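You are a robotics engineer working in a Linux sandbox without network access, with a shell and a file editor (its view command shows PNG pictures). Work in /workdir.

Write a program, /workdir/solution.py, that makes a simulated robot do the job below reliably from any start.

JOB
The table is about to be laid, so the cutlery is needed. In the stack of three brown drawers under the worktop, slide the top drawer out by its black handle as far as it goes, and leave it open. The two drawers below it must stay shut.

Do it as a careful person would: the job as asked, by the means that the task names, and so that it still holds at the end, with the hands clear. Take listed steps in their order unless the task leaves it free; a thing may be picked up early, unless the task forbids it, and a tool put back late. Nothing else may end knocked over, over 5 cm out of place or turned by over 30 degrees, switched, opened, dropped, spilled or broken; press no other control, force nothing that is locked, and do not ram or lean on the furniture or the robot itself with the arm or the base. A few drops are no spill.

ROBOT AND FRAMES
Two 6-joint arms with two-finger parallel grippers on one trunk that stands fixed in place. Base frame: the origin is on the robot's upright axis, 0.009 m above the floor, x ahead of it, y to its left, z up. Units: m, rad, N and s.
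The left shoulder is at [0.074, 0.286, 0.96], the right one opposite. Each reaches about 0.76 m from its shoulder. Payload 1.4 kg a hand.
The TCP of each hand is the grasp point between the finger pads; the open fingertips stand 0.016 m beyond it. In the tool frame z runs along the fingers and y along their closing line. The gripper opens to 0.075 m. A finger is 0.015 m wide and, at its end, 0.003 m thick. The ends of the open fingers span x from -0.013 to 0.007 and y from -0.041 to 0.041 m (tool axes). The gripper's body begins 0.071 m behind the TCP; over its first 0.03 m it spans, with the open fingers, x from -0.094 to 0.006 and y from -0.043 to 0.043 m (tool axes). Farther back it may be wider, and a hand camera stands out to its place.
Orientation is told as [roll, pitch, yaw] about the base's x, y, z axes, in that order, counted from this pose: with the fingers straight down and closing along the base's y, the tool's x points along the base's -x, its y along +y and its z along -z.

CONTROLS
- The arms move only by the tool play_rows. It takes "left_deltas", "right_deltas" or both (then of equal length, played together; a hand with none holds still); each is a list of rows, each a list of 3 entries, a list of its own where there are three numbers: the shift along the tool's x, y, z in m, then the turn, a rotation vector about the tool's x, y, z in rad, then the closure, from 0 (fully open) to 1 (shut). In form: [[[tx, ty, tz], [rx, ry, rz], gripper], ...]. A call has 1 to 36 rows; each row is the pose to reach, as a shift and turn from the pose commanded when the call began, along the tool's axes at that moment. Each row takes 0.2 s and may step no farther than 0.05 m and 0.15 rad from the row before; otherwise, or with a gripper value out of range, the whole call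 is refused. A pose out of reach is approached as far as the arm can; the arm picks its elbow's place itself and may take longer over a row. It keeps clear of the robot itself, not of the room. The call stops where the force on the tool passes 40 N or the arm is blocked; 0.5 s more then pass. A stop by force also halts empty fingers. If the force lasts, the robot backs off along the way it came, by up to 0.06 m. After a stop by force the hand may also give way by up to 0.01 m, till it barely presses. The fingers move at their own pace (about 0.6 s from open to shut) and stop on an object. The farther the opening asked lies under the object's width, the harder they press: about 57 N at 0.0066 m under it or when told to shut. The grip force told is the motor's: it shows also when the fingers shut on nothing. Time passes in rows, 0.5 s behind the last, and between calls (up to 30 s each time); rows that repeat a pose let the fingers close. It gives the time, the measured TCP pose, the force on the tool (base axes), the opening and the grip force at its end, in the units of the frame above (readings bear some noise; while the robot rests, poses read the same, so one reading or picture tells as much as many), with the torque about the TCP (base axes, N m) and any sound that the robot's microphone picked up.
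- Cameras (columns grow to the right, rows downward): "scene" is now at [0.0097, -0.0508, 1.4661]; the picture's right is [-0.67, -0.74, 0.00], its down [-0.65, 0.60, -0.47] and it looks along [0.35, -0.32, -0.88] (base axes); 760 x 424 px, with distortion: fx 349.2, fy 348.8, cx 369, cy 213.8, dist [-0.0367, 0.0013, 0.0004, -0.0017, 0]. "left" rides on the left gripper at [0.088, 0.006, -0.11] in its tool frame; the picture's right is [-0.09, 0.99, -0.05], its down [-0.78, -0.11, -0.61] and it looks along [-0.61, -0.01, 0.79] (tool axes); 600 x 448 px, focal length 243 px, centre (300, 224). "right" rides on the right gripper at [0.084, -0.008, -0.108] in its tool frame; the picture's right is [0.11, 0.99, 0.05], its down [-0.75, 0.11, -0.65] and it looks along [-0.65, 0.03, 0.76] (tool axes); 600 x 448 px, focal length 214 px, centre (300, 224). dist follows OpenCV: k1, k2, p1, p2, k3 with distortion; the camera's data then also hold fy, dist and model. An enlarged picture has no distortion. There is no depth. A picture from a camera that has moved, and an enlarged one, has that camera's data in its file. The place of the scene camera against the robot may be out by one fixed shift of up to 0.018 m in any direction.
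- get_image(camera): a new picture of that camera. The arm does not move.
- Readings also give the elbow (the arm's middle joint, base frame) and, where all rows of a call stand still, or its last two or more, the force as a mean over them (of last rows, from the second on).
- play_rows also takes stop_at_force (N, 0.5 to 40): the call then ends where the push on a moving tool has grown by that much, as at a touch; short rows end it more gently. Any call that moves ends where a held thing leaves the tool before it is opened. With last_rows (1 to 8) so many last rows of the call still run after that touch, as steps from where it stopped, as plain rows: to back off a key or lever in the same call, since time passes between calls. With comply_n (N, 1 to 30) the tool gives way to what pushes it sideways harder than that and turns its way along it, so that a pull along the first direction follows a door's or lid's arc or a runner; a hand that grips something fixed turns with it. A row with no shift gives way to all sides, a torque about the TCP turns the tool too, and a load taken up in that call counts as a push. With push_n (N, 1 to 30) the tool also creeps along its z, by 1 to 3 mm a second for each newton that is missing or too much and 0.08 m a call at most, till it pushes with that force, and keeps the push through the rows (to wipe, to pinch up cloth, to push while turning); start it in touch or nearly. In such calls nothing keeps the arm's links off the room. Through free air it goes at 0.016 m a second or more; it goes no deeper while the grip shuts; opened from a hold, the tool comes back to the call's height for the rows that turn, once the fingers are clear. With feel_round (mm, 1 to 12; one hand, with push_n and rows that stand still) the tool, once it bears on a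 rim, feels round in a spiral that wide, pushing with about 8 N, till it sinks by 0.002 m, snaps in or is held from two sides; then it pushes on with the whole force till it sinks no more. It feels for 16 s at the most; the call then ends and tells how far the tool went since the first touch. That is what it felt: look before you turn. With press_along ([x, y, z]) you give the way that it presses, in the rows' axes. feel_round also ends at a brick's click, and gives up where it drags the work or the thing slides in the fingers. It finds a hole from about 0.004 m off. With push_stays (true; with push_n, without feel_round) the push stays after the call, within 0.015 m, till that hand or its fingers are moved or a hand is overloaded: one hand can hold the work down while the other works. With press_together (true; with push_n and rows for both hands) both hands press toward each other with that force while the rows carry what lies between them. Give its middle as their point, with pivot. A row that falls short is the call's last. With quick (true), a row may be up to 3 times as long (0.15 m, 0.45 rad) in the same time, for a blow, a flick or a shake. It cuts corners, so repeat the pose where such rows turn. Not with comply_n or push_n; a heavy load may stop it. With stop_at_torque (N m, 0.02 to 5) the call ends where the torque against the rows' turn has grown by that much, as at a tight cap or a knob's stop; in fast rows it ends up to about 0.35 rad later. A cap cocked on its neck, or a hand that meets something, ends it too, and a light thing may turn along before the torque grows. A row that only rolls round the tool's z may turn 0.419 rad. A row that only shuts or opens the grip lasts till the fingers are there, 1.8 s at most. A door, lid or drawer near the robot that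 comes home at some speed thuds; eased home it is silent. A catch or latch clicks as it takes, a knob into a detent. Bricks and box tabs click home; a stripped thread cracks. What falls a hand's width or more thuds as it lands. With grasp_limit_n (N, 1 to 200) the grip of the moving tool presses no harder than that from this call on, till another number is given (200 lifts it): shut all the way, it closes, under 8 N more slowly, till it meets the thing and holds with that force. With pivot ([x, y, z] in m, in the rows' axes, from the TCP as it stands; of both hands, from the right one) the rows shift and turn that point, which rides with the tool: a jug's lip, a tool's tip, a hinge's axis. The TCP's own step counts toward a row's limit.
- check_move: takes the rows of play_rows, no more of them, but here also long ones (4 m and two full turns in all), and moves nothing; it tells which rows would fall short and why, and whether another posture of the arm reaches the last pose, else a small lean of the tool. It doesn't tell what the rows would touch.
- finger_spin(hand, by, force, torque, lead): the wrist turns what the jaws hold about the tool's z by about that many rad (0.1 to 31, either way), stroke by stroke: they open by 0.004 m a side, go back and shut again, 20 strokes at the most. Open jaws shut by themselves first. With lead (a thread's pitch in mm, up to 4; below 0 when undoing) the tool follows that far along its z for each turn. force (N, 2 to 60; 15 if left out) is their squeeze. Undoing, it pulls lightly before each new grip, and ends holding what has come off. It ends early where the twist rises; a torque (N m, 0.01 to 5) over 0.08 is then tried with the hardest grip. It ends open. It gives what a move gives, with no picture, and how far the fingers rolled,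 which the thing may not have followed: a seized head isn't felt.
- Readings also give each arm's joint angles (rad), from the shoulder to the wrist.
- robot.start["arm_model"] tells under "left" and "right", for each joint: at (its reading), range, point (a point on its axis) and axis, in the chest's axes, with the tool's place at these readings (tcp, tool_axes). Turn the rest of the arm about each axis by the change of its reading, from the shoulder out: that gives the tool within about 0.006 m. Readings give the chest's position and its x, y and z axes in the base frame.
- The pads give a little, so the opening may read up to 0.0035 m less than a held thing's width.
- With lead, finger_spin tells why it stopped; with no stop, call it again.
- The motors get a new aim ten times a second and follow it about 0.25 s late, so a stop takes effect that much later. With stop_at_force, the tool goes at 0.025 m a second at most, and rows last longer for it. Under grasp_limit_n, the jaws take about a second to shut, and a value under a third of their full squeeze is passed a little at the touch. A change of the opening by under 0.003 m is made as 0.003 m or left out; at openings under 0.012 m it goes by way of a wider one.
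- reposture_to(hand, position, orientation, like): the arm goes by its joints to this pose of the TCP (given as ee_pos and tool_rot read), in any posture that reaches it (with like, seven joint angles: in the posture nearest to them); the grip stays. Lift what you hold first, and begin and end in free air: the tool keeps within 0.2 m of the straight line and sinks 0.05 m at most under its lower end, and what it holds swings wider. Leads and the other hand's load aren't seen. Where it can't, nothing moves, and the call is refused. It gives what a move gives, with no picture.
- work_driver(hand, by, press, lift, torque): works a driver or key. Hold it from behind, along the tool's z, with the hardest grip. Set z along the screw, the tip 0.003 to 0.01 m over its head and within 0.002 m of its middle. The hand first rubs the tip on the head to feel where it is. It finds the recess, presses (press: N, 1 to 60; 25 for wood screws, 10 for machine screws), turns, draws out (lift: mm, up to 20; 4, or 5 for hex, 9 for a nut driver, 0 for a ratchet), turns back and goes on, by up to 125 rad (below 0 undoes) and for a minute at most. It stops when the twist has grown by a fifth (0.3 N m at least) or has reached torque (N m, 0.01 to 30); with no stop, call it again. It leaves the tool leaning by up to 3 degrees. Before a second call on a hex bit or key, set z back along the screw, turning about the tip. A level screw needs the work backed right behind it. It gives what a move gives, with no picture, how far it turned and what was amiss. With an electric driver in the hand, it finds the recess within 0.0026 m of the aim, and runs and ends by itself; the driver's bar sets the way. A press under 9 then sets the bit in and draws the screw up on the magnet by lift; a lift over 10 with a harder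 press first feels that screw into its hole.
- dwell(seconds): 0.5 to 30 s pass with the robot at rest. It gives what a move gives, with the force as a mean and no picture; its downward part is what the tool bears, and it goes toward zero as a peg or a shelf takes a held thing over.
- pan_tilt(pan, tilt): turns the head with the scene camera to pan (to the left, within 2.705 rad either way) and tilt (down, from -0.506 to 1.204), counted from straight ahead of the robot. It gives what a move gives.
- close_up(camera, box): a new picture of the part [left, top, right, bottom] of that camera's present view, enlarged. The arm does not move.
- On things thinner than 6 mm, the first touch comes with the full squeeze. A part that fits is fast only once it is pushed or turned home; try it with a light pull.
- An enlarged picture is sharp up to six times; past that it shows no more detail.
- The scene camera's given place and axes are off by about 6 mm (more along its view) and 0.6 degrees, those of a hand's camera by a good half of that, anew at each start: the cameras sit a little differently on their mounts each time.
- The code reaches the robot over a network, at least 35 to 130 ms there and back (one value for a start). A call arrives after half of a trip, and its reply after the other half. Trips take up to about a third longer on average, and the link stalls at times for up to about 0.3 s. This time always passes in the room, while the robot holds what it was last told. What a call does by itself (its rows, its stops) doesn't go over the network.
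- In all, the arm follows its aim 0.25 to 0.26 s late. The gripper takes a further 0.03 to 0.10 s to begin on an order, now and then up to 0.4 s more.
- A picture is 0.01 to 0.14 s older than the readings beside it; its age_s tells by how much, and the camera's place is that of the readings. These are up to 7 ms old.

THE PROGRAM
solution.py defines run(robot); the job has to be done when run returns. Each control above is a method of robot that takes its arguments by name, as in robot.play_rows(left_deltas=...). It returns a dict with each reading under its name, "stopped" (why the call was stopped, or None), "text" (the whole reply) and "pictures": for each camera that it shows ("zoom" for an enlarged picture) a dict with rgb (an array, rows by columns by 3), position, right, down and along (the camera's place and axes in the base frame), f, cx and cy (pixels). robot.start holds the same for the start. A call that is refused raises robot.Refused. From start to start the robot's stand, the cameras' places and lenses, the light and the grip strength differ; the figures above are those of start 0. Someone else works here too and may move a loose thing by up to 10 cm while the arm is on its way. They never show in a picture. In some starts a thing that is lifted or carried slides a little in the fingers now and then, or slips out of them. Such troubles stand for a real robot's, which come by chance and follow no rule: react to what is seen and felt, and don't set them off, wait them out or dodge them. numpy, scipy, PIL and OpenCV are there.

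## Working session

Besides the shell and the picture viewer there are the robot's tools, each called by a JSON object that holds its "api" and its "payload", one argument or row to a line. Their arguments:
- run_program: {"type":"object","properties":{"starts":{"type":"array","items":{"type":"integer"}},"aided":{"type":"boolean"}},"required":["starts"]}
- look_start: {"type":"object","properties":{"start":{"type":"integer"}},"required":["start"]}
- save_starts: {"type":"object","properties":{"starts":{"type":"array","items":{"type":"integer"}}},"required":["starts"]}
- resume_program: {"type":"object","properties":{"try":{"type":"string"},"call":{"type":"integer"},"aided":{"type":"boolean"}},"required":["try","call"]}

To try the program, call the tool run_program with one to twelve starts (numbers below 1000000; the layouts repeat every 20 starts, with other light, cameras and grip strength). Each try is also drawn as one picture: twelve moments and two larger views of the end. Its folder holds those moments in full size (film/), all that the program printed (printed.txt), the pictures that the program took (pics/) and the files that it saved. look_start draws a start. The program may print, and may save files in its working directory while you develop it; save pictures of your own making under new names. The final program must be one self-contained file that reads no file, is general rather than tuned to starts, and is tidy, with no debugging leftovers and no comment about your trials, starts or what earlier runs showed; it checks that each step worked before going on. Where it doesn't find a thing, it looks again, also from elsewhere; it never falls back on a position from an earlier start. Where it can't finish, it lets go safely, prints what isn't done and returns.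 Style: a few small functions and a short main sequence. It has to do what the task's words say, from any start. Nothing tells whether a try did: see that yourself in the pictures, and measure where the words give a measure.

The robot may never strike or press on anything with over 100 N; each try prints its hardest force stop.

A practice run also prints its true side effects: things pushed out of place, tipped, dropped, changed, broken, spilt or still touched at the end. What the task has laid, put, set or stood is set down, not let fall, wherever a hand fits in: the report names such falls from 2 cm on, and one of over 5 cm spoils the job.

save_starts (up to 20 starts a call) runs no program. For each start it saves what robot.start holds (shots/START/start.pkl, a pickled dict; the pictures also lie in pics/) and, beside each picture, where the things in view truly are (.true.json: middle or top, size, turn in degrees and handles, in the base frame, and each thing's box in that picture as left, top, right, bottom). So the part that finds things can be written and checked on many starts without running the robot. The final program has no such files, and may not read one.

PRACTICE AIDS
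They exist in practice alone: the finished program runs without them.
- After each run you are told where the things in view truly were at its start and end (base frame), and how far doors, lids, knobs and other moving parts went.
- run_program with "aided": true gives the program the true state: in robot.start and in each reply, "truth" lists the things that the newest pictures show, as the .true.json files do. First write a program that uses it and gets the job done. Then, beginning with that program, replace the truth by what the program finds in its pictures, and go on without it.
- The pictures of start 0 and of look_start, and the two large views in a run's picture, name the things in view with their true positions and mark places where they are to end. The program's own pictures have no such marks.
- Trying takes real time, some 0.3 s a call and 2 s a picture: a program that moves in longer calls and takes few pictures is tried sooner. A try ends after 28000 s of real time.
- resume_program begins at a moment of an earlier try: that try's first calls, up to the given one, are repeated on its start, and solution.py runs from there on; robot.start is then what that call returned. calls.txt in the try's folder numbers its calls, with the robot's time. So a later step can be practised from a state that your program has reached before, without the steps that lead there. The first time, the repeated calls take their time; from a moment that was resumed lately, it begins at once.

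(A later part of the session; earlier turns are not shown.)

View /workdir/pics/z.png

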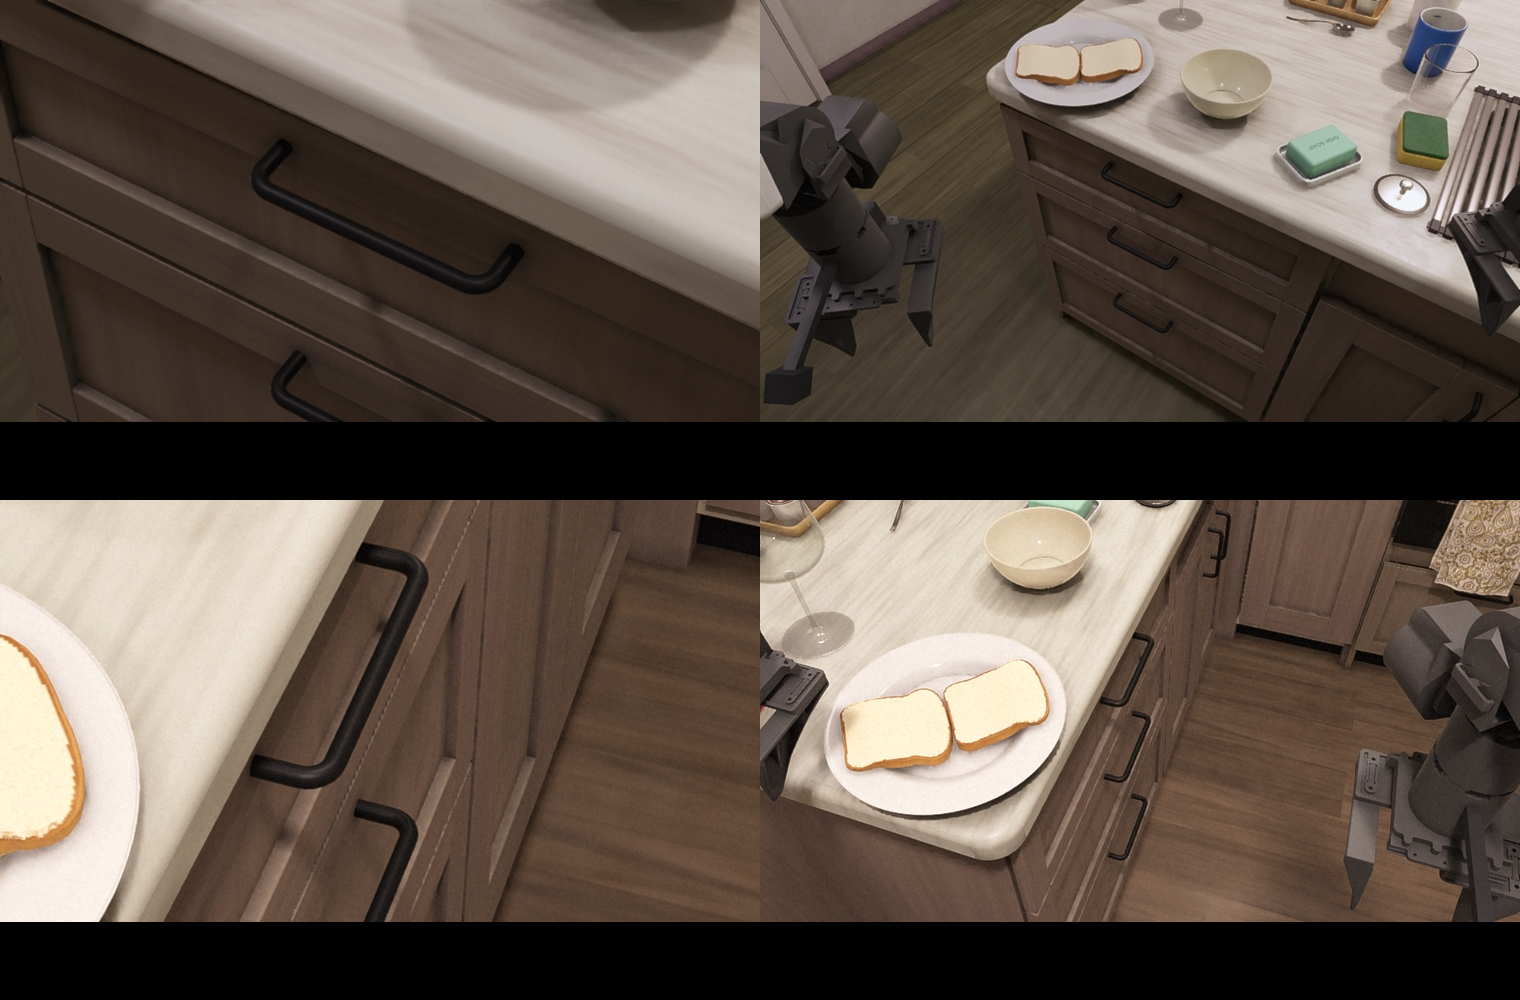

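View /workdir/runs/002_start6/film.png

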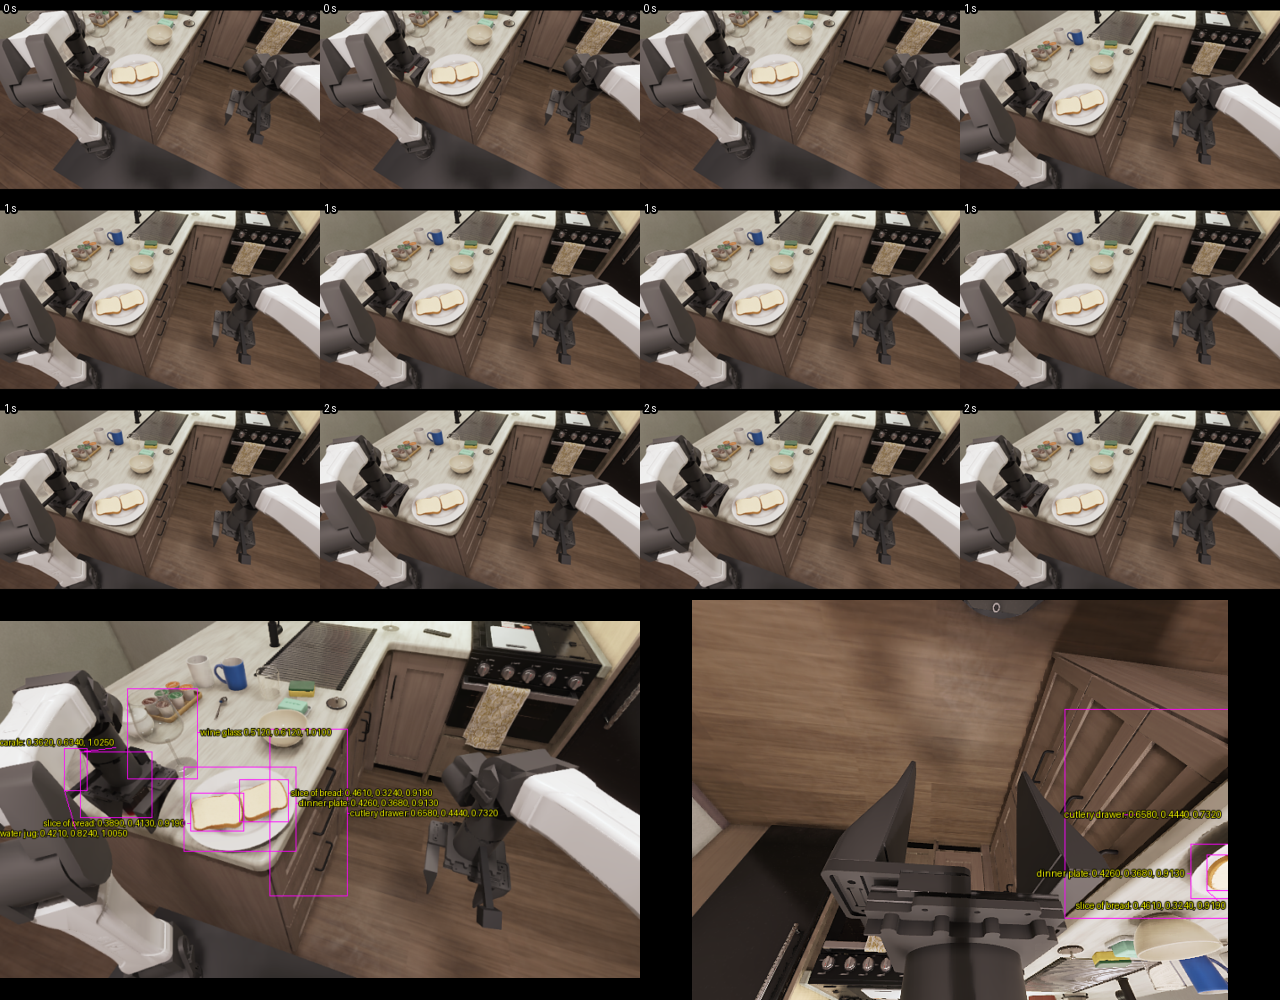

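```bash
cd /workdir; cat > dev/m.py <<'EOF'
import json,numpy as np
def load(f):
    return {k:np.array(v) if isinstance(v,list) else v for k,v in json.load(open(f)).items()}
def ray(p,u,v): return p['along']+p['right']*(u-p['cx'])/p['f']+p['down']*(v-p['cy'])/p['f']
def hit(p,u,v,z):
    r=ray(p,u,v); return p['position']+r*(z-p['position'][2])/r[2]
def hitp(p,u,v,o,n):
    r=ray(p,u,v); return p['position']+r*((o-p['position'])@n)/(r@n)
for run,h,n,pts,edge,others in [('002_start1',[0.648,-0.074,0.823],[-.78,.63,0],[(283,147),(258,182),(275,198),(470,285),(490,283),(515,252)],[(200,48),(750,325)],[(372,190),(372,251),(375,315),(228,88),(305,315),(545,305)]),
   ('002_start6',[0.656,0.212,0.82],[-.01,-1,0],[(360,52),(405,58),(415,85),(338,258),(315,278),(255,267)],[(380,5),(170,415)],[(377,168),(375,245),(375,325),(240,355)])]:
    p=load(f'runs/{run}/pics/003_zoom.json'); h=np.array(h);n=np.array(n);n/=np.linalg.norm(n);t=np.cross([0,0,1],n)
    B=np.array([n,t,[0,0,1]])
    for q in pts: print(q,(B@(hit(p,*q,h[2])-h)).round(3))
    for q in edge: print('edge',q,(B@(hit(p,*q,h[2]+.045)-h)).round(3))
    p=load(f'runs/{run}/pics/004_zoom.json')
    for q in others: print('o',q,(B@(hitp(p,*q,h,n)-h)).round(3),(B@(hitp(p,*q,h,t)-h)).round(3),(B@(hit(p,*q,h[2]+.06)-h)).round(3))
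EOF
python3 dev/m.py; python3 -c "
import pickle,numpy as np
for s in range(20):
    d=pickle.load(open(f'shots/{s}/start.pkl','rb'));p=d['pictures']
    from scipy.spatial.transform import Rotation as R
    out=[]
    for h in ['left','right']:
        Rm=R.from_euler('xyz',d[h+'_tool_rot']).as_matrix()@np.diag([-1,1,-1])
        out+=[p[h]['f'],(Rm.T@(p[h]['position']-d[h+'_ee_pos'])).round(3),(Rm.T@p[h]['along']).round(2)]
    print(s,p['scene']['f'],p['scene']['rgb'].shape[:2],p['scene']['dist'][0],p['scene']['position'].round(2),*out)
"
```

```text
(283, 147) [-0.012 -0.071  0.   ]
(258, 182) [ 0.015 -0.068  0.   ]
(275, 198) [ 0.02  -0.054  0.   ]
(470, 285) [0.017 0.06  0.   ]
(490, 283) [0.01  0.068 0.   ]
(515, 252) [-0.014  0.068  0.   ]
edge (200, 48) [-0.013 -0.121  0.045]
edge (750, 325) [0.003 0.196 0.045]
o (372, 190) [ 0.    -0.019 -0.026] [0.028 0.    0.012] [0.063 0.024 0.06 ]
o (372, 251) [-0.    -0.023 -0.211] [ 0.033  0.    -0.154] [0.157 0.086 0.06 ]
o (375, 315) [ 0.   -0.02 -0.47] [ 0.029 -0.    -0.405] [0.237 0.143 0.06 ]
o (228, 88) [ 0.    -0.328  0.066] [ 0.254 -0.     0.364] [-0.005 -0.335  0.06 ]
o (305, 315) [ 0.    -0.263 -0.709] [ 0.225 -0.    -0.099] [0.284 0.069 0.06 ]
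o (545, 305) [ 0.     0.315 -0.106] [-12.527   0.    -19.094] [0.109 0.318 0.06 ]
(360, 52) [-0.042  0.098  0.   ]
(405, 58) [-0.02   0.101  0.   ]
(415, 85) [-0.01   0.084  0.   ]
(338, 258) [-0.009 -0.031  0.   ]
(315, 278) [-0.015 -0.045  0.   ]
(255, 267) [-0.041 -0.047  0.   ]
edge (380, 5) [-0.028  0.083  0.045]
edge (170, 415) [-0.03  -0.166  0.045]
o (377, 168) [-0.    -0.013  0.045] [-0.004  0.     0.032] [ 0.005 -0.027  0.06 ]
o (375, 245) [ 0.    -0.018 -0.12 ] [-0.006  0.    -0.143] [ 0.043 -0.153  0.06 ]
o (375, 325) [ 0.    -0.012 -0.366] [-0.004  0.    -0.387] [ 0.078 -0.259  0.06 ]
o (240, 355) [ 0.    -0.392  0.178] [-0.339  0.    -0.697] [-0.046 -0.339  0.06 ]
0 349.2 (424, 760) -0.0367 [ 0.01 -0.05  1.47] 243.0 [ 0.088  0.006 -0.11 ] [-0.61 -0.01  0.79] 213.6 [ 0.084 -0.008 -0.108] [-0.65  0.04  0.76]
1 294.7 (424, 760) -0.0357 [ 0.03 -0.04  1.48] 198.8 [ 0.081  0.01  -0.106] [-0.62 -0.04  0.78] 225.2 [ 0.08  -0.002 -0.109] [-0.62  0.12  0.77]
2 341.6 (424, 760) -0.0394 [ 0.03 -0.04  1.48] 202.5 [ 0.086  0.012 -0.108] [-0.66 -0.    0.75] 197.3 [ 0.088 -0.012 -0.11 ] [-0.58  0.03  0.81]
3 267.6 (424, 760) 0.032 [ 0.05 -0.04  1.5 ] 211.5 [ 0.088  0.012 -0.109] [-0.62 -0.05  0.78] 217.0 [ 0.084 -0.013 -0.109] [-0.59  0.07  0.8 ]
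4 301.4 (424, 760) -0.0183 [0.05 0.04 1.5 ] 237.4 [ 0.086  0.006 -0.107] [-0.55  0.    0.83] 218.2 [ 0.081 -0.005 -0.109] [-0.63  0.12  0.77]
5 316.0 (424, 760) -0.0348 [0.03 0.01 1.47] 230.7 [ 0.085  0.009 -0.109] [-0.59 -0.05  0.8 ] 224.1 [ 0.087 -0.006 -0.11 ] [-0.66  0.04  0.75]
6 348.4 (424, 760) 0.0221 [0.03 0.04 1.47] 203.6 [ 0.082  0.011 -0.105] [-0.62 -0.07  0.78] 244.0 [ 0.08  -0.014 -0.107] [-0.66  0.08  0.74]
7 274.2 (424, 760) -0.0276 [ 0.03 -0.02  1.47] 246.7 [ 0.083  0.011 -0.106] [-0.62 -0.11  0.78] 241.8 [ 0.081 -0.01  -0.109] [-0.65  0.01  0.76]
8 303.9 (424, 760) 0.0126 [ 0.04 -0.03  1.48] 216.9 [ 0.08   0.002 -0.107] [-0.57 -0.12  0.81] 197.5 [ 0.081 -0.006 -0.106] [-0.58  0.04  0.81]
9 303.7 (424, 760) 0.0087 [ 0.05 -0.    1.48] 244.2 [ 0.083  0.011 -0.109] [-0.65 -0.01  0.76] 244.5 [ 0.087 -0.014 -0.11 ] [-0.61  0.13  0.78]
10 347.1 (424, 760) -0.0351 [ 0.01 -0.05  1.47] 204.3 [ 0.083  0.002 -0.108] [-0.62 -0.07  0.78] 207.0 [ 0.08  -0.007 -0.11 ] [-0.54  0.11  0.84]
11 312.8 (424, 760) -0.0031 [0.04 0.   1.48] 198.7 [ 0.08   0.01  -0.108] [-0.6 -0.   0.8] 202.8 [ 0.087 -0.008 -0.111] [-0.65  0.04  0.76]
12 297.5 (424, 760) -0.0113 [0.04 0.04 1.49] 220.9 [ 0.085  0.006 -0.106] [-0.67 -0.05  0.74] 241.1 [ 0.087 -0.012 -0.109] [-0.66  0.03  0.75]
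13 283.6 (424, 760) -0.0437 [0.04 0.02 1.47] 246.6 [ 0.077  0.008 -0.105] [-0.58 -0.09  0.81] 243.1 [ 0.083 -0.001 -0.105] [-0.65  0.09  0.75]
14 361.8 (424, 760) -0.0455 [ 0.04 -0.02  1.48] 226.0 [ 0.081  0.002 -0.105] [-0.53 -0.09  0.84] 197.1 [ 0.083 -0.004 -0.109] [-0.63 -0.01  0.77]
15 327.1 (424, 760) 0.0168 [ 0.05 -0.    1.49] 234.3 [ 0.082  0.006 -0.11 ] [-0.64 -0.01  0.77] 233.8 [ 0.08  -0.009 -0.105] [-0.55  0.1   0.83]
16 341.4 (424, 760) -0.0265 [0.03 0.02 1.47] 244.2 [ 0.089  0.006 -0.11 ] [-0.55 -0.05  0.83] 207.6 [ 0.084 -0.008 -0.107] [-0.65  0.05  0.76]
17 281.4 (424, 760) -0.0363 [0.03 0.01 1.47] 237.6 [ 0.085  0.008 -0.106] [-0.62 -0.09  0.78] 198.6 [ 0.088 -0.006 -0.109] [-0.67  0.09  0.74]
18 289.5 (424, 760) 0.0143 [ 0.04 -0.03  1.48] 235.9 [ 0.078  0.006 -0.107] [-0.63 -0.1   0.77] 204.7 [ 0.086 -0.004 -0.108] [-0.67  0.05  0.74]
19 289.5 (424, 760) -0.0124 [ 0.03 -0.02  1.47] 218.3 [ 0.083  0.007 -0.108] [-0.63 -0.02  0.77] 239.9 [ 0.085 -0.004 -0.106] [-0.64  0.09  0.76]
```

```bash
cd /workdir; cat > dev/kin.py <<'EOF'
import numpy as np,pickle,json
from scipy.spatial.transform import Rotation
UP=np.array([0,0,1.])
J=[0,1,3,4,5,6]
def pose(R,p):
    T=np.eye(4);T[:3,:3]=R;T[:3,3]=p;return T
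class Chain:
    def __init__(s,start,side):
        m=start['arm_model'][side];c=np.array(start['chest position'])
        s.at,s.range,s.axis=[np.array(m[k],float)[J] for k in('at','range','axis')]
        s.point=np.array(m['point'])[J]+c
        s.tool=pose(Rotation.from_matrix(np.array(m['tool_axes']).T).as_matrix(),m['tcp']+c)
    def fk(s,q):
        q=np.atleast_2d(q);T=np.tile(np.eye(4),(len(q),1,1));P=[];A=[]
        for i in range(6):
            P.append(T[:,:3,:3]@s.point[i]+T[:,:3,3]);A.append(T[:,:3,:3]@s.axis[i])
            S=np.tile(np.eye(4),(len(q),1,1))
            S[:,:3,:3]=Rotation.from_rotvec(np.outer(q[:,i]-s.at[i],s.axis[i])).as_matrix()
            S[:,:3,3]=s.point[i]-S[:,:3,:3]@s.point[i]
            T=T@S
        return T@s.tool,np.stack(P,1),np.stack(A,1)
    def ik(s,G,q0,it=40):
        q=np.broadcast_to(q0,(len(G),6)).copy()
        for _ in range(it):
            T,P,A=s.fk(q)
            e=np.c_[G[:,:3,3]-T[:,:3,3],.2*Rotation.from_matrix(G[:,:3,:3]@T[:,:3,:3].transpose(0,2,1)).as_rotvec()]
            Jt=np.concatenate([np.cross(A,T[:,None,:3,3]-P),.2*A],2)
            d=np.linalg.solve(Jt@Jt.transpose(0,2,1)+1e-4*np.eye(6),Jt@e[...,None])[...,0]
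            d/=np.maximum(1,np.abs(d).max(1,keepdims=True)/.3)
            q=np.clip(q+d,s.range[:,0]+[.1,.1,.35,.1,.1,.1],s.range[:,1]-.1)
        return q,np.linalg.norm(e,axis=1)<1e-3
def truth(s):
    for c in ['scene','left','right']:
        for x in json.load(open(f'/workdir/shots/{s}/pics/000_{c}.true.json'))['things']:
            if x['name']=='cutlery drawer':
                h=np.array(x['handles'][0]);n=h-x['centre'];n[2]=0;L=np.linalg.norm(n);n/=L
                return pose(np.c_[n,np.cross(UP,n),UP],h),x['now'],L
def grasp(e,phi,flip,t=0):
    z=np.array([-np.cos(e),0,-np.sin(e)]);x=np.array([0,flip,0.]);y=np.cross(z,x)
    return pose(np.c_[x,y,z]@Rotation.from_rotvec([0,phi,0]).as_matrix(),[0,t,0])
if __name__=='__main__':
  for s in range(20):
    st=pickle.load(open(f'/workdir/shots/{s}/start.pkl','rb'));H,now,L=truth(s)
    print(s,round(L,4),H[:2,3],round(np.degrees(np.arctan2(-H[1,0],-H[0,0]))),now)
    if s not in (0,2,4,5,8,10,12,13):continue
    for side in['left','right']:
        c=Chain(st,side)
        for flip in(1,-1):
          for e in(30,45,60):
            out=[]
            for phi in(-40,-25,0,25,40):
                d=np.arange(0,.401,.02)
                G=np.array([H@pose(np.eye(3),[x-now+.01,0,0])@grasp(np.radians(e),np.radians(phi),flip) for x in d])
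                q,ok=c.ik(G,np.array([0,.6,1.4,.3,1.57,0]))
                out.append('%2d-%2d'%(d[ok].min()*100,d[ok].max()*100) if ok.any() else '  .  ')
            if any('-' in o for o in out):print('   ',side[0],'%2d'%flip,e,*out)
EOF
python3 dev/kin.py
```

```text
0 0.2324 [ 0.645 -0.153] -39 0.059
    l  1 30  6-40  6-40  6-40 10-40 14-40
    l  1 45 10-40 10-40 10-40 14-40 18-40
    l  1 60 16-40 14-40 16-40 18-40 22-40
    l -1 30  8-40  6-40  6-40 10-40 14-40
    l -1 45 12-40 10-40 10-40 12-40 16-40
    l -1 60 16-40 16-40 14-40 18-40 20-40
    r  1 30  0-40  0-40  4-28   .     .  
    r  1 45  0-40  0-40 14-30   .     .  
    r  1 60  0-40  0-40 24-32   .     .  
    r -1 30   .     .     .     .    0- 2
1 0.2311 [ 0.648 -0.074] -39 0.0
2 0.2324 [ 0.764 -0.121] -48 0.0411
    l  1 30 12-40 12-40 16-40 26-40 38-40
    l  1 45 14-40 16-40 20-40 30-40   .  
    l  1 60 20-40 20-40 26-40 36-40   .  
    l -1 30   .   16-18 12-40 12-40 14-40
    l -1 45   .     .   16-34 16-40 18-40
    l -1 60   .     .   22-30 20-40 20-40
    r  1 30  6-36   .     .     .     .  
    r  1 45 10-36   .     .     .     .  
    r  1 60 16-36   .     .     .     .  
3 0.2321 [ 0.641 -0.108] -52 0.046
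4 0.2315 [0.644 0.146] 52 0.0683
    l -1 30  0-40  0-32   .     .     .  
    l -1 45  0-40  0-34   .     .     .  
    l -1 60  0-40  0-38   .     .     .  
    r  1 30   .    8-24  6-40  8-40 10-40
    r  1 45   .   12-16 10-40 10-40 12-40
    r  1 60   .     .   14-38 14-40 16-40
    r -1 30  6-40  6-40  8-40 16-40 24-40
    r -1 45  8-40 10-40 12-40 20-40 28-40
    r -1 60 14-40 14-40 18-40 26-40 32-40
5 0.232 [ 0.615 -0.064] -44 0.0579
    l  1 30  0-36  0-38  0-40  6-40 10-40
    l  1 45  2-40  0-40  4-40 10-40 14-40
    l  1 60  6-40  6-40  8-40 14-40 20-40
    l -1 30  2-10  0-28  0-38  0-38  2-40
    l -1 45   .    4-24  2-40  2-40  6-40
    l -1 60   .   10-22  6-40  8-40 10-40
    r  1 30  0-40  0-32   .     .     .  
    r  1 45  0-40  0-32   .     .     .  
    r  1 60  0-40  0-36   .     .     .  
6 0.232 [0.656 0.212] 90 0.0
7 0.2316 [ 0.635 -0.097] -48 0.04
8 0.2316 [0.621 0.04 ] 51 0.0729
    l -1 30  0-32  0-16   .     .     .  
    l -1 45  0-34  0-14   .     .     .  
    l -1 60  0-36   .     .     .     .  
    r  1 30   .    0-10  0-32  0-36  2-34
    r  1 45   .     .    2-26  2-40  4-40
    r  1 60   .     .    6-22  6-38  6-40
    r -1 30  0-36  0-40  2-40 10-40 18-40
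    r -1 45  0-40  2-40  6-40 14-40 24-40
    r -1 60  6-40  6-40 10-40 20-40 28-40
9 0.2311 [0.691 0.228] 92 0.0555
10 0.232 [ 0.519 -0.431] -89 0.0
    l  1 30 14-40 16-40 28-40   .     .  
    l  1 45 16-40 20-40 34-40   .     .  
    l  1 60 20-40 26-40   .     .     .  
    l -1 30   .     .     .   12-30 14-38
    l -1 45   .     .     .     .   16-16
    r  1 30  0-36  0-26  0- 6   .     .  
    r  1 45  0-40  0-30  0-10   .     .  
    r  1 60  0-40  0-36  0-14   .     .  
11 0.2315 [ 0.635 -0.078] -42 0.0468
12 0.2321 [0.704 0.189] 91 0.0
    r -1 30 18-40   .     .     .     .  
    r -1 45 24-40   .     .     .     .  
    r -1 60 34-40   .     .     .     .  
13 0.2315 [0.708 0.237] 94 0.069
14 0.232 [ 0.658 -0.114] -50 0.0
15 0.2313 [ 0.63  -0.047] -44 0.0
16 0.231 [0.686 0.174] 85 0.0736
17 0.231 [0.67  0.141] 90 0.0731
18 0.2323 [0.688 0.162] 84 0.0676
19 0.232 [0.654 0.17 ] 90 0.0318
```

{"api": "save_starts", "payload": {
  "starts": [20,21,22,23,24,25,26,27,28,29,30,31,32,33,34,35,36,37,38,39]
}}

```text
shots/20: start.pkl, pics/000_scene.true.json, pics/000_right.true.json, pics/000_left.true.json
shots/21: start.pkl, pics/000_scene.true.json, pics/000_right.true.json, pics/000_left.true.json
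shots/22: start.pkl, pics/000_scene.true.json, pics/000_right.true.json, pics/000_left.true.json
shots/23: start.pkl, pics/000_scene.true.json, pics/000_right.true.json, pics/000_left.true.json
shots/24: start.pkl, pics/000_scene.true.json, pics/000_right.true.json, pics/000_left.true.json
shots/25: start.pkl, pics/000_scene.true.json, pics/000_right.true.json, pics/000_left.true.json
shots/26: start.pkl, pics/000_scene.true.json, pics/000_right.true.json, pics/000_left.true.json
shots/27: start.pkl, pics/000_scene.true.json, pics/000_right.true.json, pics/000_left.true.json
shots/28: start.pkl, pics/000_scene.true.json, pics/000_right.true.json, pics/000_left.true.json
shots/29: start.pkl, pics/000_scene.true.json, pics/000_right.true.json, pics/000_left.true.json
shots/30: start.pkl, pics/000_scene.true.json, pics/000_right.true.json, pics/000_left.true.json
shots/31: start.pkl, pics/000_scene.true.json, pics/000_right.true.json, pics/000_left.true.json
shots/32: start.pkl, pics/000_scene.true.json, pics/000_right.true.json, pics/000_left.true.json
shots/33: start.pkl, pics/000_scene.true.json, pics/000_right.true.json, pics/000_left.true.json
shots/34: start.pkl, pics/000_scene.true.json, pics/000_right.true.json, pics/000_left.true.json
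shots/35: start.pkl, pics/000_scene.true.json, pics/000_right.true.json, pics/000_left.true.json
shots/36: start.pkl, pics/000_scene.true.json, pics/000_right.true.json, pics/000_left.true.json
shots/37: start.pkl, pics/000_scene.true.json, pics/000_right.true.json, pics/000_left.true.json
shots/38: start.pkl, pics/000_scene.true.json, pics/000_right.true.json, pics/000_left.true.json
shots/39: start.pkl, pics/000_scene.true.json, pics/000_right.true.json, pics/000_left.true.json
```

```bash
cd /workdir/dev; python3 -c "
from kin import *
for s0 in range(20):
  for s in (s0,s0+20):
    st=pickle.load(open(f'/workdir/shots/{s}/start.pkl','rb'))
    try:H,now,L=truth(s)
    except Exception: print(s,'none');continue
    print(s,(H[:3,3]-now*H[:3,0]).round(3),round(np.degrees(np.arctan2(-H[1,0],-H[0,0]))),now,np.round(st['left_ee_pos'],2),np.round(st['right_ee_pos'],2))
"
```

```text
0 [ 0.691 -0.19   0.821] -39 0.059 [0.27 0.06 0.99] [ 0.32 -0.24  0.99]
20 [ 0.691 -0.19   0.821] -39 0.059 [0.27 0.05 0.99] [ 0.24 -0.49  1.01]
1 [ 0.648 -0.074  0.823] -39 0.0 [0.33 0.21 0.99] [ 0.27 -0.45  0.99]
21 [ 0.648 -0.074  0.823] -39 0.0 [0.28 0.18 1.02] [ 0.26 -0.07  0.99]
2 [ 0.791 -0.152  0.828] -48 0.0411 [0.26 0.09 0.99] [ 0.26 -0.47  0.99]
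22 [ 0.791 -0.152  0.828] -48 0.0411 [0.26 0.08 0.99] [ 0.26 -0.47  0.99]
3 [ 0.67  -0.144  0.822] -52 0.046 [0.31 0.12 0.99] [ 0.26 -0.47  1.02]
23 [ 0.67  -0.144  0.822] -52 0.046 [0.3  0.14 0.99] [ 0.26 -0.47  0.99]
4 [0.686 0.2   0.821] 52 0.0683 [0.24 0.48 0.99] [ 0.26 -0.08  0.99]
24 [0.686 0.2   0.821] 52 0.0683 [0.24 0.48 1.02] [ 0.26 -0.08  0.99]
5 [ 0.657 -0.104  0.829] -44 0.0579 [0.29 0.17 0.99] [ 0.27 -0.45  1.02]
25 [ 0.657 -0.104  0.829] -44 0.0579 [0.31 0.12 0.99] [ 0.27 -0.46  0.99]
6 [0.656 0.212 0.82 ] 90 0.0 [0.25 0.47 0.98] [ 0.31 -0.12  0.99]
26 [0.656 0.212 0.82 ] 90 0.0 [0.25 0.47 0.98] [ 0.26 -0.08  1.02]
7 [ 0.662 -0.127  0.83 ] -48 0.04 [0.3  0.14 1.  ] [ 0.26 -0.09  1.  ]
27 [ 0.662 -0.127  0.83 ] -48 0.04 [0.31 0.12 1.  ] [ 0.26 -0.46  0.99]
8 [0.667 0.096 0.822] 51 0.0729 [0.27 0.07 0.99] [ 0.29 -0.17  1.02]
28 [0.667 0.096 0.822] 51 0.0729 [0.28 0.45 0.99] [ 0.31 -0.14  0.99]
9 [0.689 0.283 0.84 ] 92 0.0555 [0.24 0.5  1.  ] [ 0.26 -0.07  1.  ]
29 [0.689 0.283 0.84 ] 92 0.0555 [0.24 0.5  1.  ] [ 0.26 -0.08  1.  ]
10 [ 0.519 -0.431  0.832] -89 0.0 [ 0.28 -0.03  1.  ] [ 0.17 -0.54  1.  ]
30 [ 0.519 -0.431  0.832] -89 0.0 [0.31 0.3  1.02] [ 0.17 -0.53  1.02]
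11 [ 0.67  -0.11   0.832] -42 0.0468 [0.3  0.14 1.  ] [ 0.27 -0.46  0.99]
31 [ 0.67  -0.11   0.832] -42 0.0468 [0.29 0.16 1.  ] [ 0.26 -0.08  1.  ]
12 [0.704 0.189 0.831] 91 0.0 [0.26 0.09 1.  ] [ 0.3  -0.15  1.  ]
32 [0.704 0.189 0.831] 91 0.0 [0.26 0.47 1.  ] [ 0.25 -0.1   1.02]
13 [0.704 0.306 0.826] 94 0.069 [0.23 0.5  0.99] [ 0.27 -0.07  1.  ]
33 [0.704 0.306 0.826] 94 0.069 [0.23 0.5  0.99] [ 0.27 -0.06  1.01]
14 [ 0.658 -0.114  0.832] -50 0.0 [0.31 0.12 1.  ] [ 0.26 -0.08  1.  ]
34 [ 0.658 -0.114  0.832] -50 0.0 [0.29 0.16 1.03] [ 0.27 -0.46  1.  ]
15 [ 0.63  -0.047  0.835] -44 0.0 [0.28 0.18 1.  ] [ 0.26 -0.06  1.  ]
35 [ 0.63  -0.047  0.835] -44 0.0 [0.29 0.16 1.  ] [ 0.26 -0.09  1.  ]
16 [0.693 0.247 0.821] 85 0.0736 [0.24 0.48 0.99] [ 0.27 -0.06  1.01]
36 [0.693 0.247 0.821] 85 0.0736 [0.24 0.48 0.99] [ 0.26 -0.08  0.99]
17 [0.67  0.214 0.836] 90 0.0731 [0.25 0.48 1.  ] [ 0.26 -0.08  1.  ]
37 [0.67  0.214 0.836] 90 0.0731 [0.25 0.47 1.03] [ 0.25 -0.12  1.03]
18 [0.695 0.229 0.824] 84 0.0676 [0.25 0.48 0.99] [ 0.31 -0.11  0.99]
38 [0.696 0.229 0.824] 84 0.0676 [0.25 0.48 0.99] [ 0.31 -0.12  0.99]
19 [0.654 0.202 0.829] 90 0.0318 [0.26 0.47 1.02] [ 0.25 -0.11  1.03]
39 [0.654 0.202 0.829] 90 0.0318 [0.26 0.47 0.99] [ 0.31 -0.12  0.99]
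```

```bash
cd /workdir; cat > solution.py <<'EOF'
import numpy as np, pickle
from scipy.spatial.transform import Rotation
def proj(p, P):
    d = np.array(P) - p['position']
    return p['cx'] + p['f']*d@p['right']/(d@p['along']), p['cy'] + p['f']*d@p['down']/(d@p['along'])
def run(robot):
    out=[]
    robot.pan_tilt(pan=-0.35, tilt=0.75)
    for pos,rot,g in [([0.5,-0.2,1.1],[0,-0.9,0],0),([0.5,-0.2,1.1],None,0),([0.5,-0.2,1.1],[0,-0.9,0],0.55)]:
        if rot is None:
            rot=(Rotation.from_euler('xyz',[0,-0.9,0])*Rotation.from_rotvec([0,0,-1.57])).as_euler('xyz').tolist()
        r=robot.reposture_to(hand='right',position=pos,orientation=rot)
        r=robot.play_rows(right_deltas=[[[0,0,0],[0,0,0],g]]*3)
        print(r['right_ee_pos'],r['right_tool_rot'],r['right_joint angles'],r['right_ft_force'],r['right_grip_width'])
        p=robot.get_image(camera='scene')['pictures']['scene']
        u,v=proj(p,np.array(pos)+[-.06,0,.04])
        z=robot.close_up(camera='scene', box=[int(u-180),int(v-100),int(u+180),int(v+100)])['pictures']['zoom']
        h=robot.get_image(camera='right')['pictures']['right']
        out.append((dict(r),z,h))
    pickle.dump(out,open('hand.pkl','wb'))
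EOF
```

```text
(no output)
```

{"api": "run_program", "payload": {
  "starts": [13]
}}

```text
start 13: the program ran to its end; ended at 10 s after 16 calls; force stops 0; side effects: drawer top was not taken as far as it goes; picture: runs/004_start13/film.png
truly, at the start (base frame, m): cutlery drawer middle [0.693, 0.468, 0.738], slid to 0.069 (shut 0.0, open 0.39); slice of bread middle [0.455, 0.469, 0.925]; dinner plate middle [0.495, 0.512, 0.919], turned -43.0 degrees; carafe middle [0.383, 0.767, 1.031], turned -61.0 degrees; slice of bread middle [0.534, 0.552, 0.924]; fork middle [0.484, 0.437, 0.724], turned 94.0 degrees; fork middle [0.518, 0.433, 0.724], turned 94.0 degrees; wine glass middle [0.552, 0.771, 1.016], turned -72.0 degrees; spoon middle [0.579, 0.449, 0.722], turned 94.0 degrees
truly, at the end (base frame, m): cutlery drawer middle [0.693, 0.468, 0.738], slid to 0.069 (shut 0.0, open 0.39); slice of bread middle [0.455, 0.469, 0.925]; dinner plate middle [0.495, 0.512, 0.919], turned -43.0 degrees; carafe middle [0.383, 0.767, 1.031], turned -61.0 degrees; slice of bread middle [0.534, 0.552, 0.924]; fork middle [0.484, 0.437, 0.724], turned 94.0 degrees; fork middle [0.518, 0.433, 0.724], turned 94.0 degrees; wine glass middle [0.552, 0.771, 1.016], turned -72.0 degrees; spoon middle [0.579, 0.449, 0.722], turned 94.0 degrees
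truly, parts that move: cutlery drawer slides from 0 (shut) to 390 (open) mm: 69 at the start, 69 to 69 on the way, 69 at the end
[0.5013, -0.1996, 1.0966] [0.012, -0.895, -0.014] [0.286, 0.12, 0.0, 1.45, 0.695, 1.792, 0.19] [1.6, 0.3, -0.6] 0.0751
[0.5016, -0.1997, 1.0977] [0.897, -0.012, -1.567] [0.182, -0.044, 0.0, 1.754, 0.543, 1.717, 1.674] [3.5, 0.7, 2.0] 0.0751
[0.4989, -0.2006, 1.1012] [0.012, -0.902, -0.009] [0.284, 0.106, 0.0, 1.45, 0.7, 1.787, 0.185] [-3.7, -2.5, -2.0] 0.0337
```

```bash
cd /workdir; ls runs/004_start13; cat > dev/hand.py <<'EOF'
import pickle,numpy as np,cv2,itertools,glob
from scipy.spatial.transform import Rotation
from PIL import Image
out=pickle.load(open(glob.glob('runs/004_start13/**/hand.pkl',recursive=True)[0],'rb'))
def proj(p, P):
    d = np.array(P) - p['position']
    return int(p['cx'] + p['f']*d@p['right']/(d@p['along'])), int(p['cy'] + p['f']*d@p['down']/(d@p['along']))
rows=[]
for r,z,h in out:
    R=Rotation.from_euler('xyz',r['right_tool_rot']).as_matrix()@np.diag([-1,1,-1]);o=np.array(r['right_ee_pos'])
    row=[]
    for p in (z,h):
        im=(255*(p['rgb']/255.)**.6).astype(np.uint8).copy()
        for box in [[(-.094,.006),(-.043,.043),(-.101,-.071)],[(-.013,.007),(-r['right_grip_width']/2,r['right_grip_width']/2),(.016,.016)]]:
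            C=list(itertools.product(*box))
            for a in C:
                for b in C:
                    if sum(x!=y for x,y in zip(a,b))==1: cv2.line(im,proj(p,o+R@a),proj(p,o+R@b),(0,255,0),1)
        row.append(cv2.copyMakeBorder(im,0,448-im.shape[0],0,0,0))
    rows.append(np.hstack(row))
Image.fromarray(np.vstack(rows)).save('pics/z.png')
EOF
python3 dev/hand.py
```

```text
calls.txt
film
film.png
hand.pkl
pics
printed.txt
solution.py
```

View /workdir/pics/z.png

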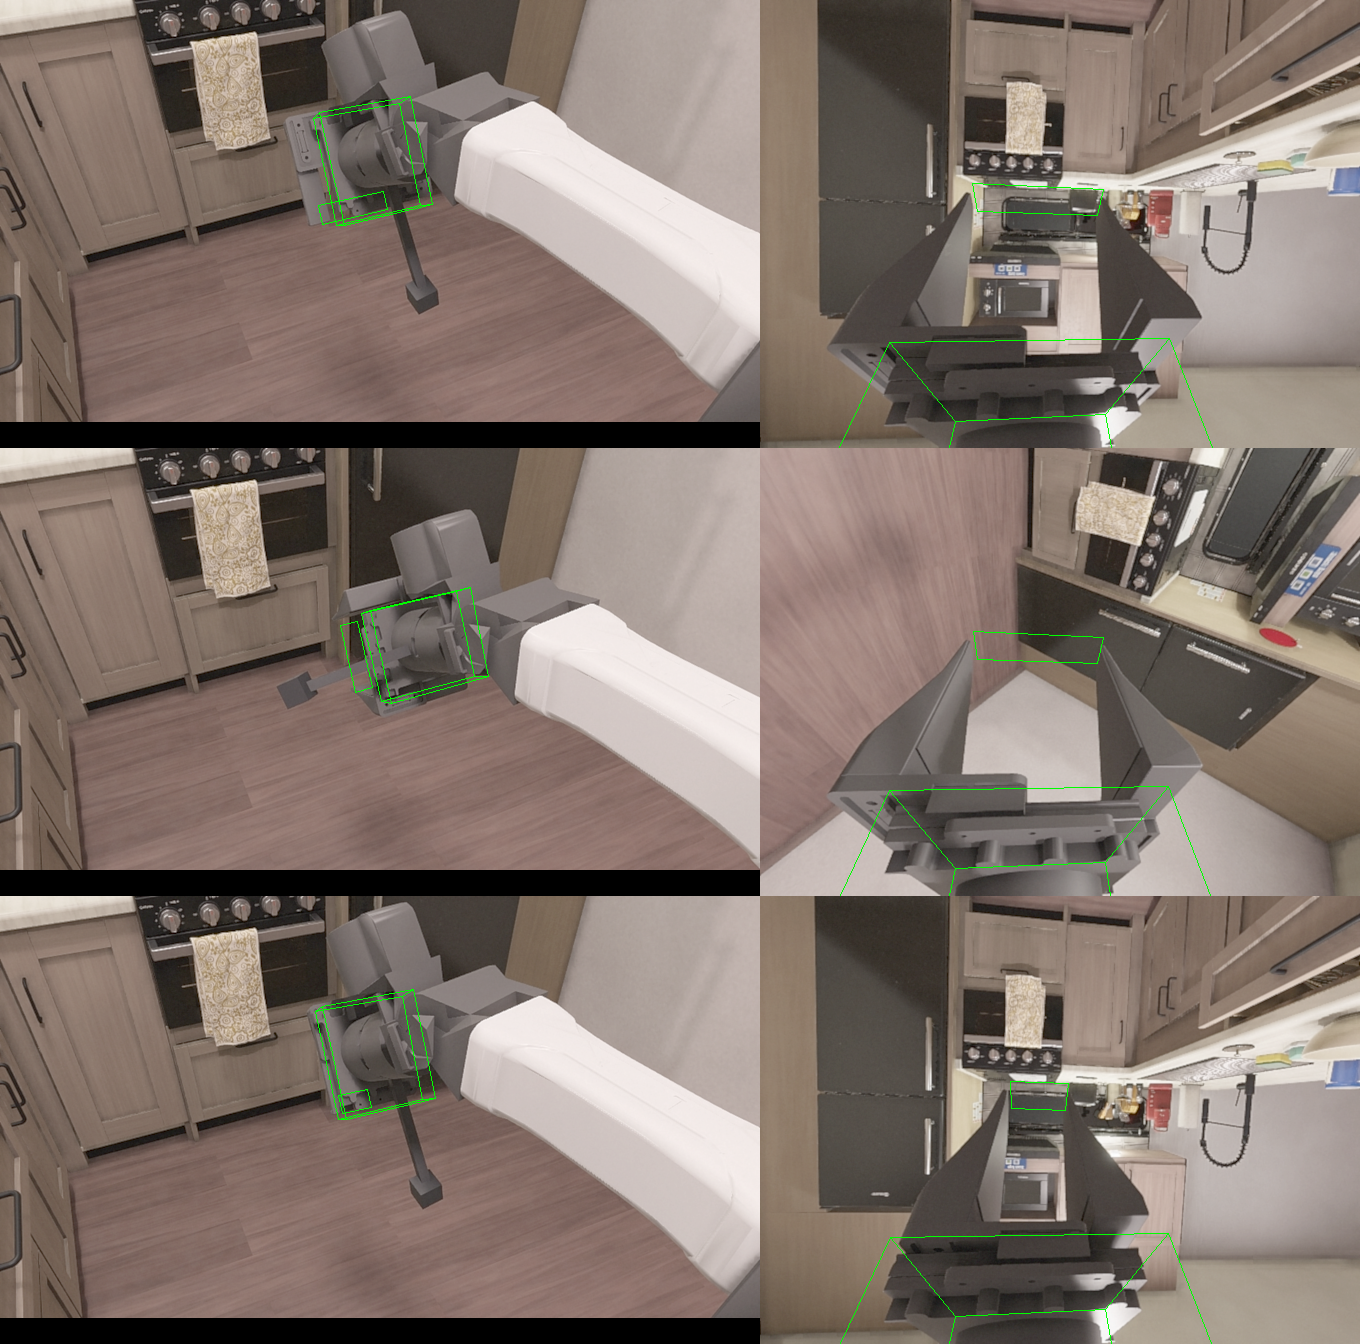

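```bash
cd /workdir/dev; cat > search.py <<'EOF'
from kin import *
import itertools,sys
h=.02
def seg(a,b,n):return np.linspace(a,b,n)
P=[]
for s in(1,-1):
    P+=[seg([.005,s*(h+.003),.016],[.005,s*(h+.02),-.065],6),seg([-.011,s*(h+.003),.016],[-.085,s*(h+.02),-.065],6)]
    for z in(-.071,-.101):P+=[seg([.006,s*.045,z],[-.094,s*.045,z],4)]
P+=[np.array([.085,0,-.11])+.018*np.array(list(itertools.product([-1,1],repeat=3)))]
P=np.vstack(P)
def boxd(p,lo,hi):
    d=np.maximum(np.array(lo)-p,p-np.array(hi));return np.linalg.norm(np.maximum(d,0),axis=-1)+np.minimum(d.max(-1),0)
def clear(G,now):
    p=P@G[:3,:3].T+G[:3,3]
    return min(boxd(p,[-1,-.31,-.12],[-.028,.31,.045]).min(),boxd(p,[-1,-.34,-1],[-.028-now,1,.045]).min(),boxd(p,[-1,-.34,.045],[-.015-now,1,.08]).min())
if __name__=='__main__':
 for s,shut in [(2,0),(2,1),(12,1),(13,0),(13,1),(6,1),(18,0),(1,1),(10,1),(4,0)]:
    st=pickle.load(open(f'/workdir/shots/{s}/start.pkl','rb'));H,now,L=truth(s)
    H=H@pose(np.eye(3),[.005-now*shut,0,0]);now*=1-shut
    print(s,H[:2,3].round(3),round(np.degrees(np.arctan2(-H[1,0],-H[0,0]))),now)
    for side in['left','right']:
        c=Chain(st,side)
        sg=np.sign((c.point[0]-H[:3,3])@H[:3,1])
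        C=[(e,phi,flip,t) for e in(0,15,30,45,60,75,90) for phi in range(-70,71,10) for flip in(1,-1) for t in(sg*.04,)]
        C=[(k,grasp(np.radians(k[0]),np.radians(k[1]),k[2],k[3])) for k in C]
        C=[(k,G,clear(G,now)) for k,G in C];C=[x for x in C if x[2]>0.0]
        d=np.linspace(0,.4-now,11)
        G=np.array([H@pose(np.eye(3),[x,0,0])@g for k,g,_ in C for x in d])
        q,ok=c.ik(G,np.array([0,.6,1.4,.3,1.57,0]),30)
        ok=ok.reshape(len(C),-1);q=q.reshape(len(C),-1,6)
        run=np.cumprod(ok,1).sum(1);back=np.cumprod(ok[:,::-1],1).sum(1)
        print('  ',side,'run',run.max(),'back',back.max(),[(C[i][0][:3],int(C[i][2]*1000)) for i in sorted(np.where(run==run.max())[0],key=lambda i:abs(C[i][0][1]))[:9]] if run.max() else '')
EOF
time python3 search.py
```

```text
2 [ 0.761 -0.117] -48 0.0411
   left run 0 back 9 
   right run 11 back 11 [((0, 30, -1), 8), ((0, -40, 1), 12), ((0, 40, -1), 8), ((15, -40, 1), 7), ((30, -40, 1), 3), ((45, -40, 1), 0), ((0, -50, 1), 8), ((0, 50, -1), 1), ((15, -50, 1), 4)]
2 [ 0.788 -0.148] -48 0.0
   left run 0 back 9 
   right run 11 back 11 [((0, 30, -1), 8), ((0, -40, 1), 12), ((0, 40, -1), 8), ((15, -40, 1), 7), ((30, -40, 1), 3), ((45, -40, 1), 0), ((0, -50, 1), 8), ((15, -50, 1), 4), ((30, -50, 1), 1)]
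12 [0.704 0.184] 91 0.0
   left run 2 back 0 [((0, 40, 1), 8), ((0, -50, -1), 8), ((15, -50, -1), 4), ((30, -50, -1), 1), ((45, -50, -1), 1)]
   right run 0 back 10 
13 [0.708 0.232] 94 0.069
   left run 7 back 0 [((0, 50, 1), 1)]
   right run 0 back 9 
13 [0.704 0.301] 94 0.0
   left run 4 back 0 [((0, 40, 1), 8), ((0, -50, -1), 8), ((15, -50, -1), 4), ((30, -50, -1), 1), ((45, -50, -1), 1)]
   right run 0 back 7 
6 [0.656 0.207] 90 0.0
   left run 5 back 0 [((45, -50, -1), 1)]
   right run 11 back 11 [((0, 20, 1), 9), ((15, -40, -1), 7), ((15, 40, 1), 3), ((0, -50, -1), 8), ((15, -50, -1), 4), ((30, -50, -1), 1)]
18 [0.687 0.157] 84 0.0676
   left run 8 back 0 [((0, 50, 1), 1)]
   right run 11 back 11 [((0, 10, 1), 10), ((0, 20, 1), 9), ((15, 30, 1), 3), ((0, -40, -1), 12), ((15, -40, -1), 7), ((15, 40, 1), 3), ((0, -50, -1), 8), ((15, -50, -1), 4), ((30, -50, -1), 1)]
1 [ 0.644 -0.071] -39 0.0
   left run 11 back 11 [((45, 0, 1), 0), ((30, 10, 1), 1), ((30, 20, 1), 0), ((15, 30, 1), 3), ((45, -40, 1), 0)]
   right run 11 back 11 [((15, -30, 1), 6), ((30, -30, 1), 2), ((45, -30, 1), 0), ((0, -40, 1), 12), ((15, -40, 1), 7), ((30, -40, 1), 3), ((45, -40, 1), 0), ((60, -40, 1), 0), ((15, -50, 1), 4)]
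10 [ 0.519 -0.426] -89 0.0
   left run 0 back 8 
   right run 11 back 11 [((45, -40, 1), 0), ((60, -40, 1), 0), ((30, -50, 1), 1), ((45, -50, 1), 1)]
4 [0.641 0.142] 52 0.0683
   left run 11 back 11 [((75, -20, -1), 1), ((15, -30, -1), 6), ((30, -30, -1), 2), ((45, -30, -1), 0), ((75, -30, -1), 1), ((0, -40, -1), 12), ((15, -40, -1), 7), ((30, -40, -1), 3), ((45, -40, -1), 0)]
   right run 11 back 11 [((30, 0, 1), 2), ((30, 0, -1), 2), ((15, 10, -1), 4), ((30, -10, 1), 2), ((30, -10, -1), 2), ((30, 10, 1), 1), ((15, -20, 1), 5), ((30, -20, -1), 1), ((30, 20, 1), 0)]
real	0m2.353s
user	0m2.479s
sys	0m0.064s
```

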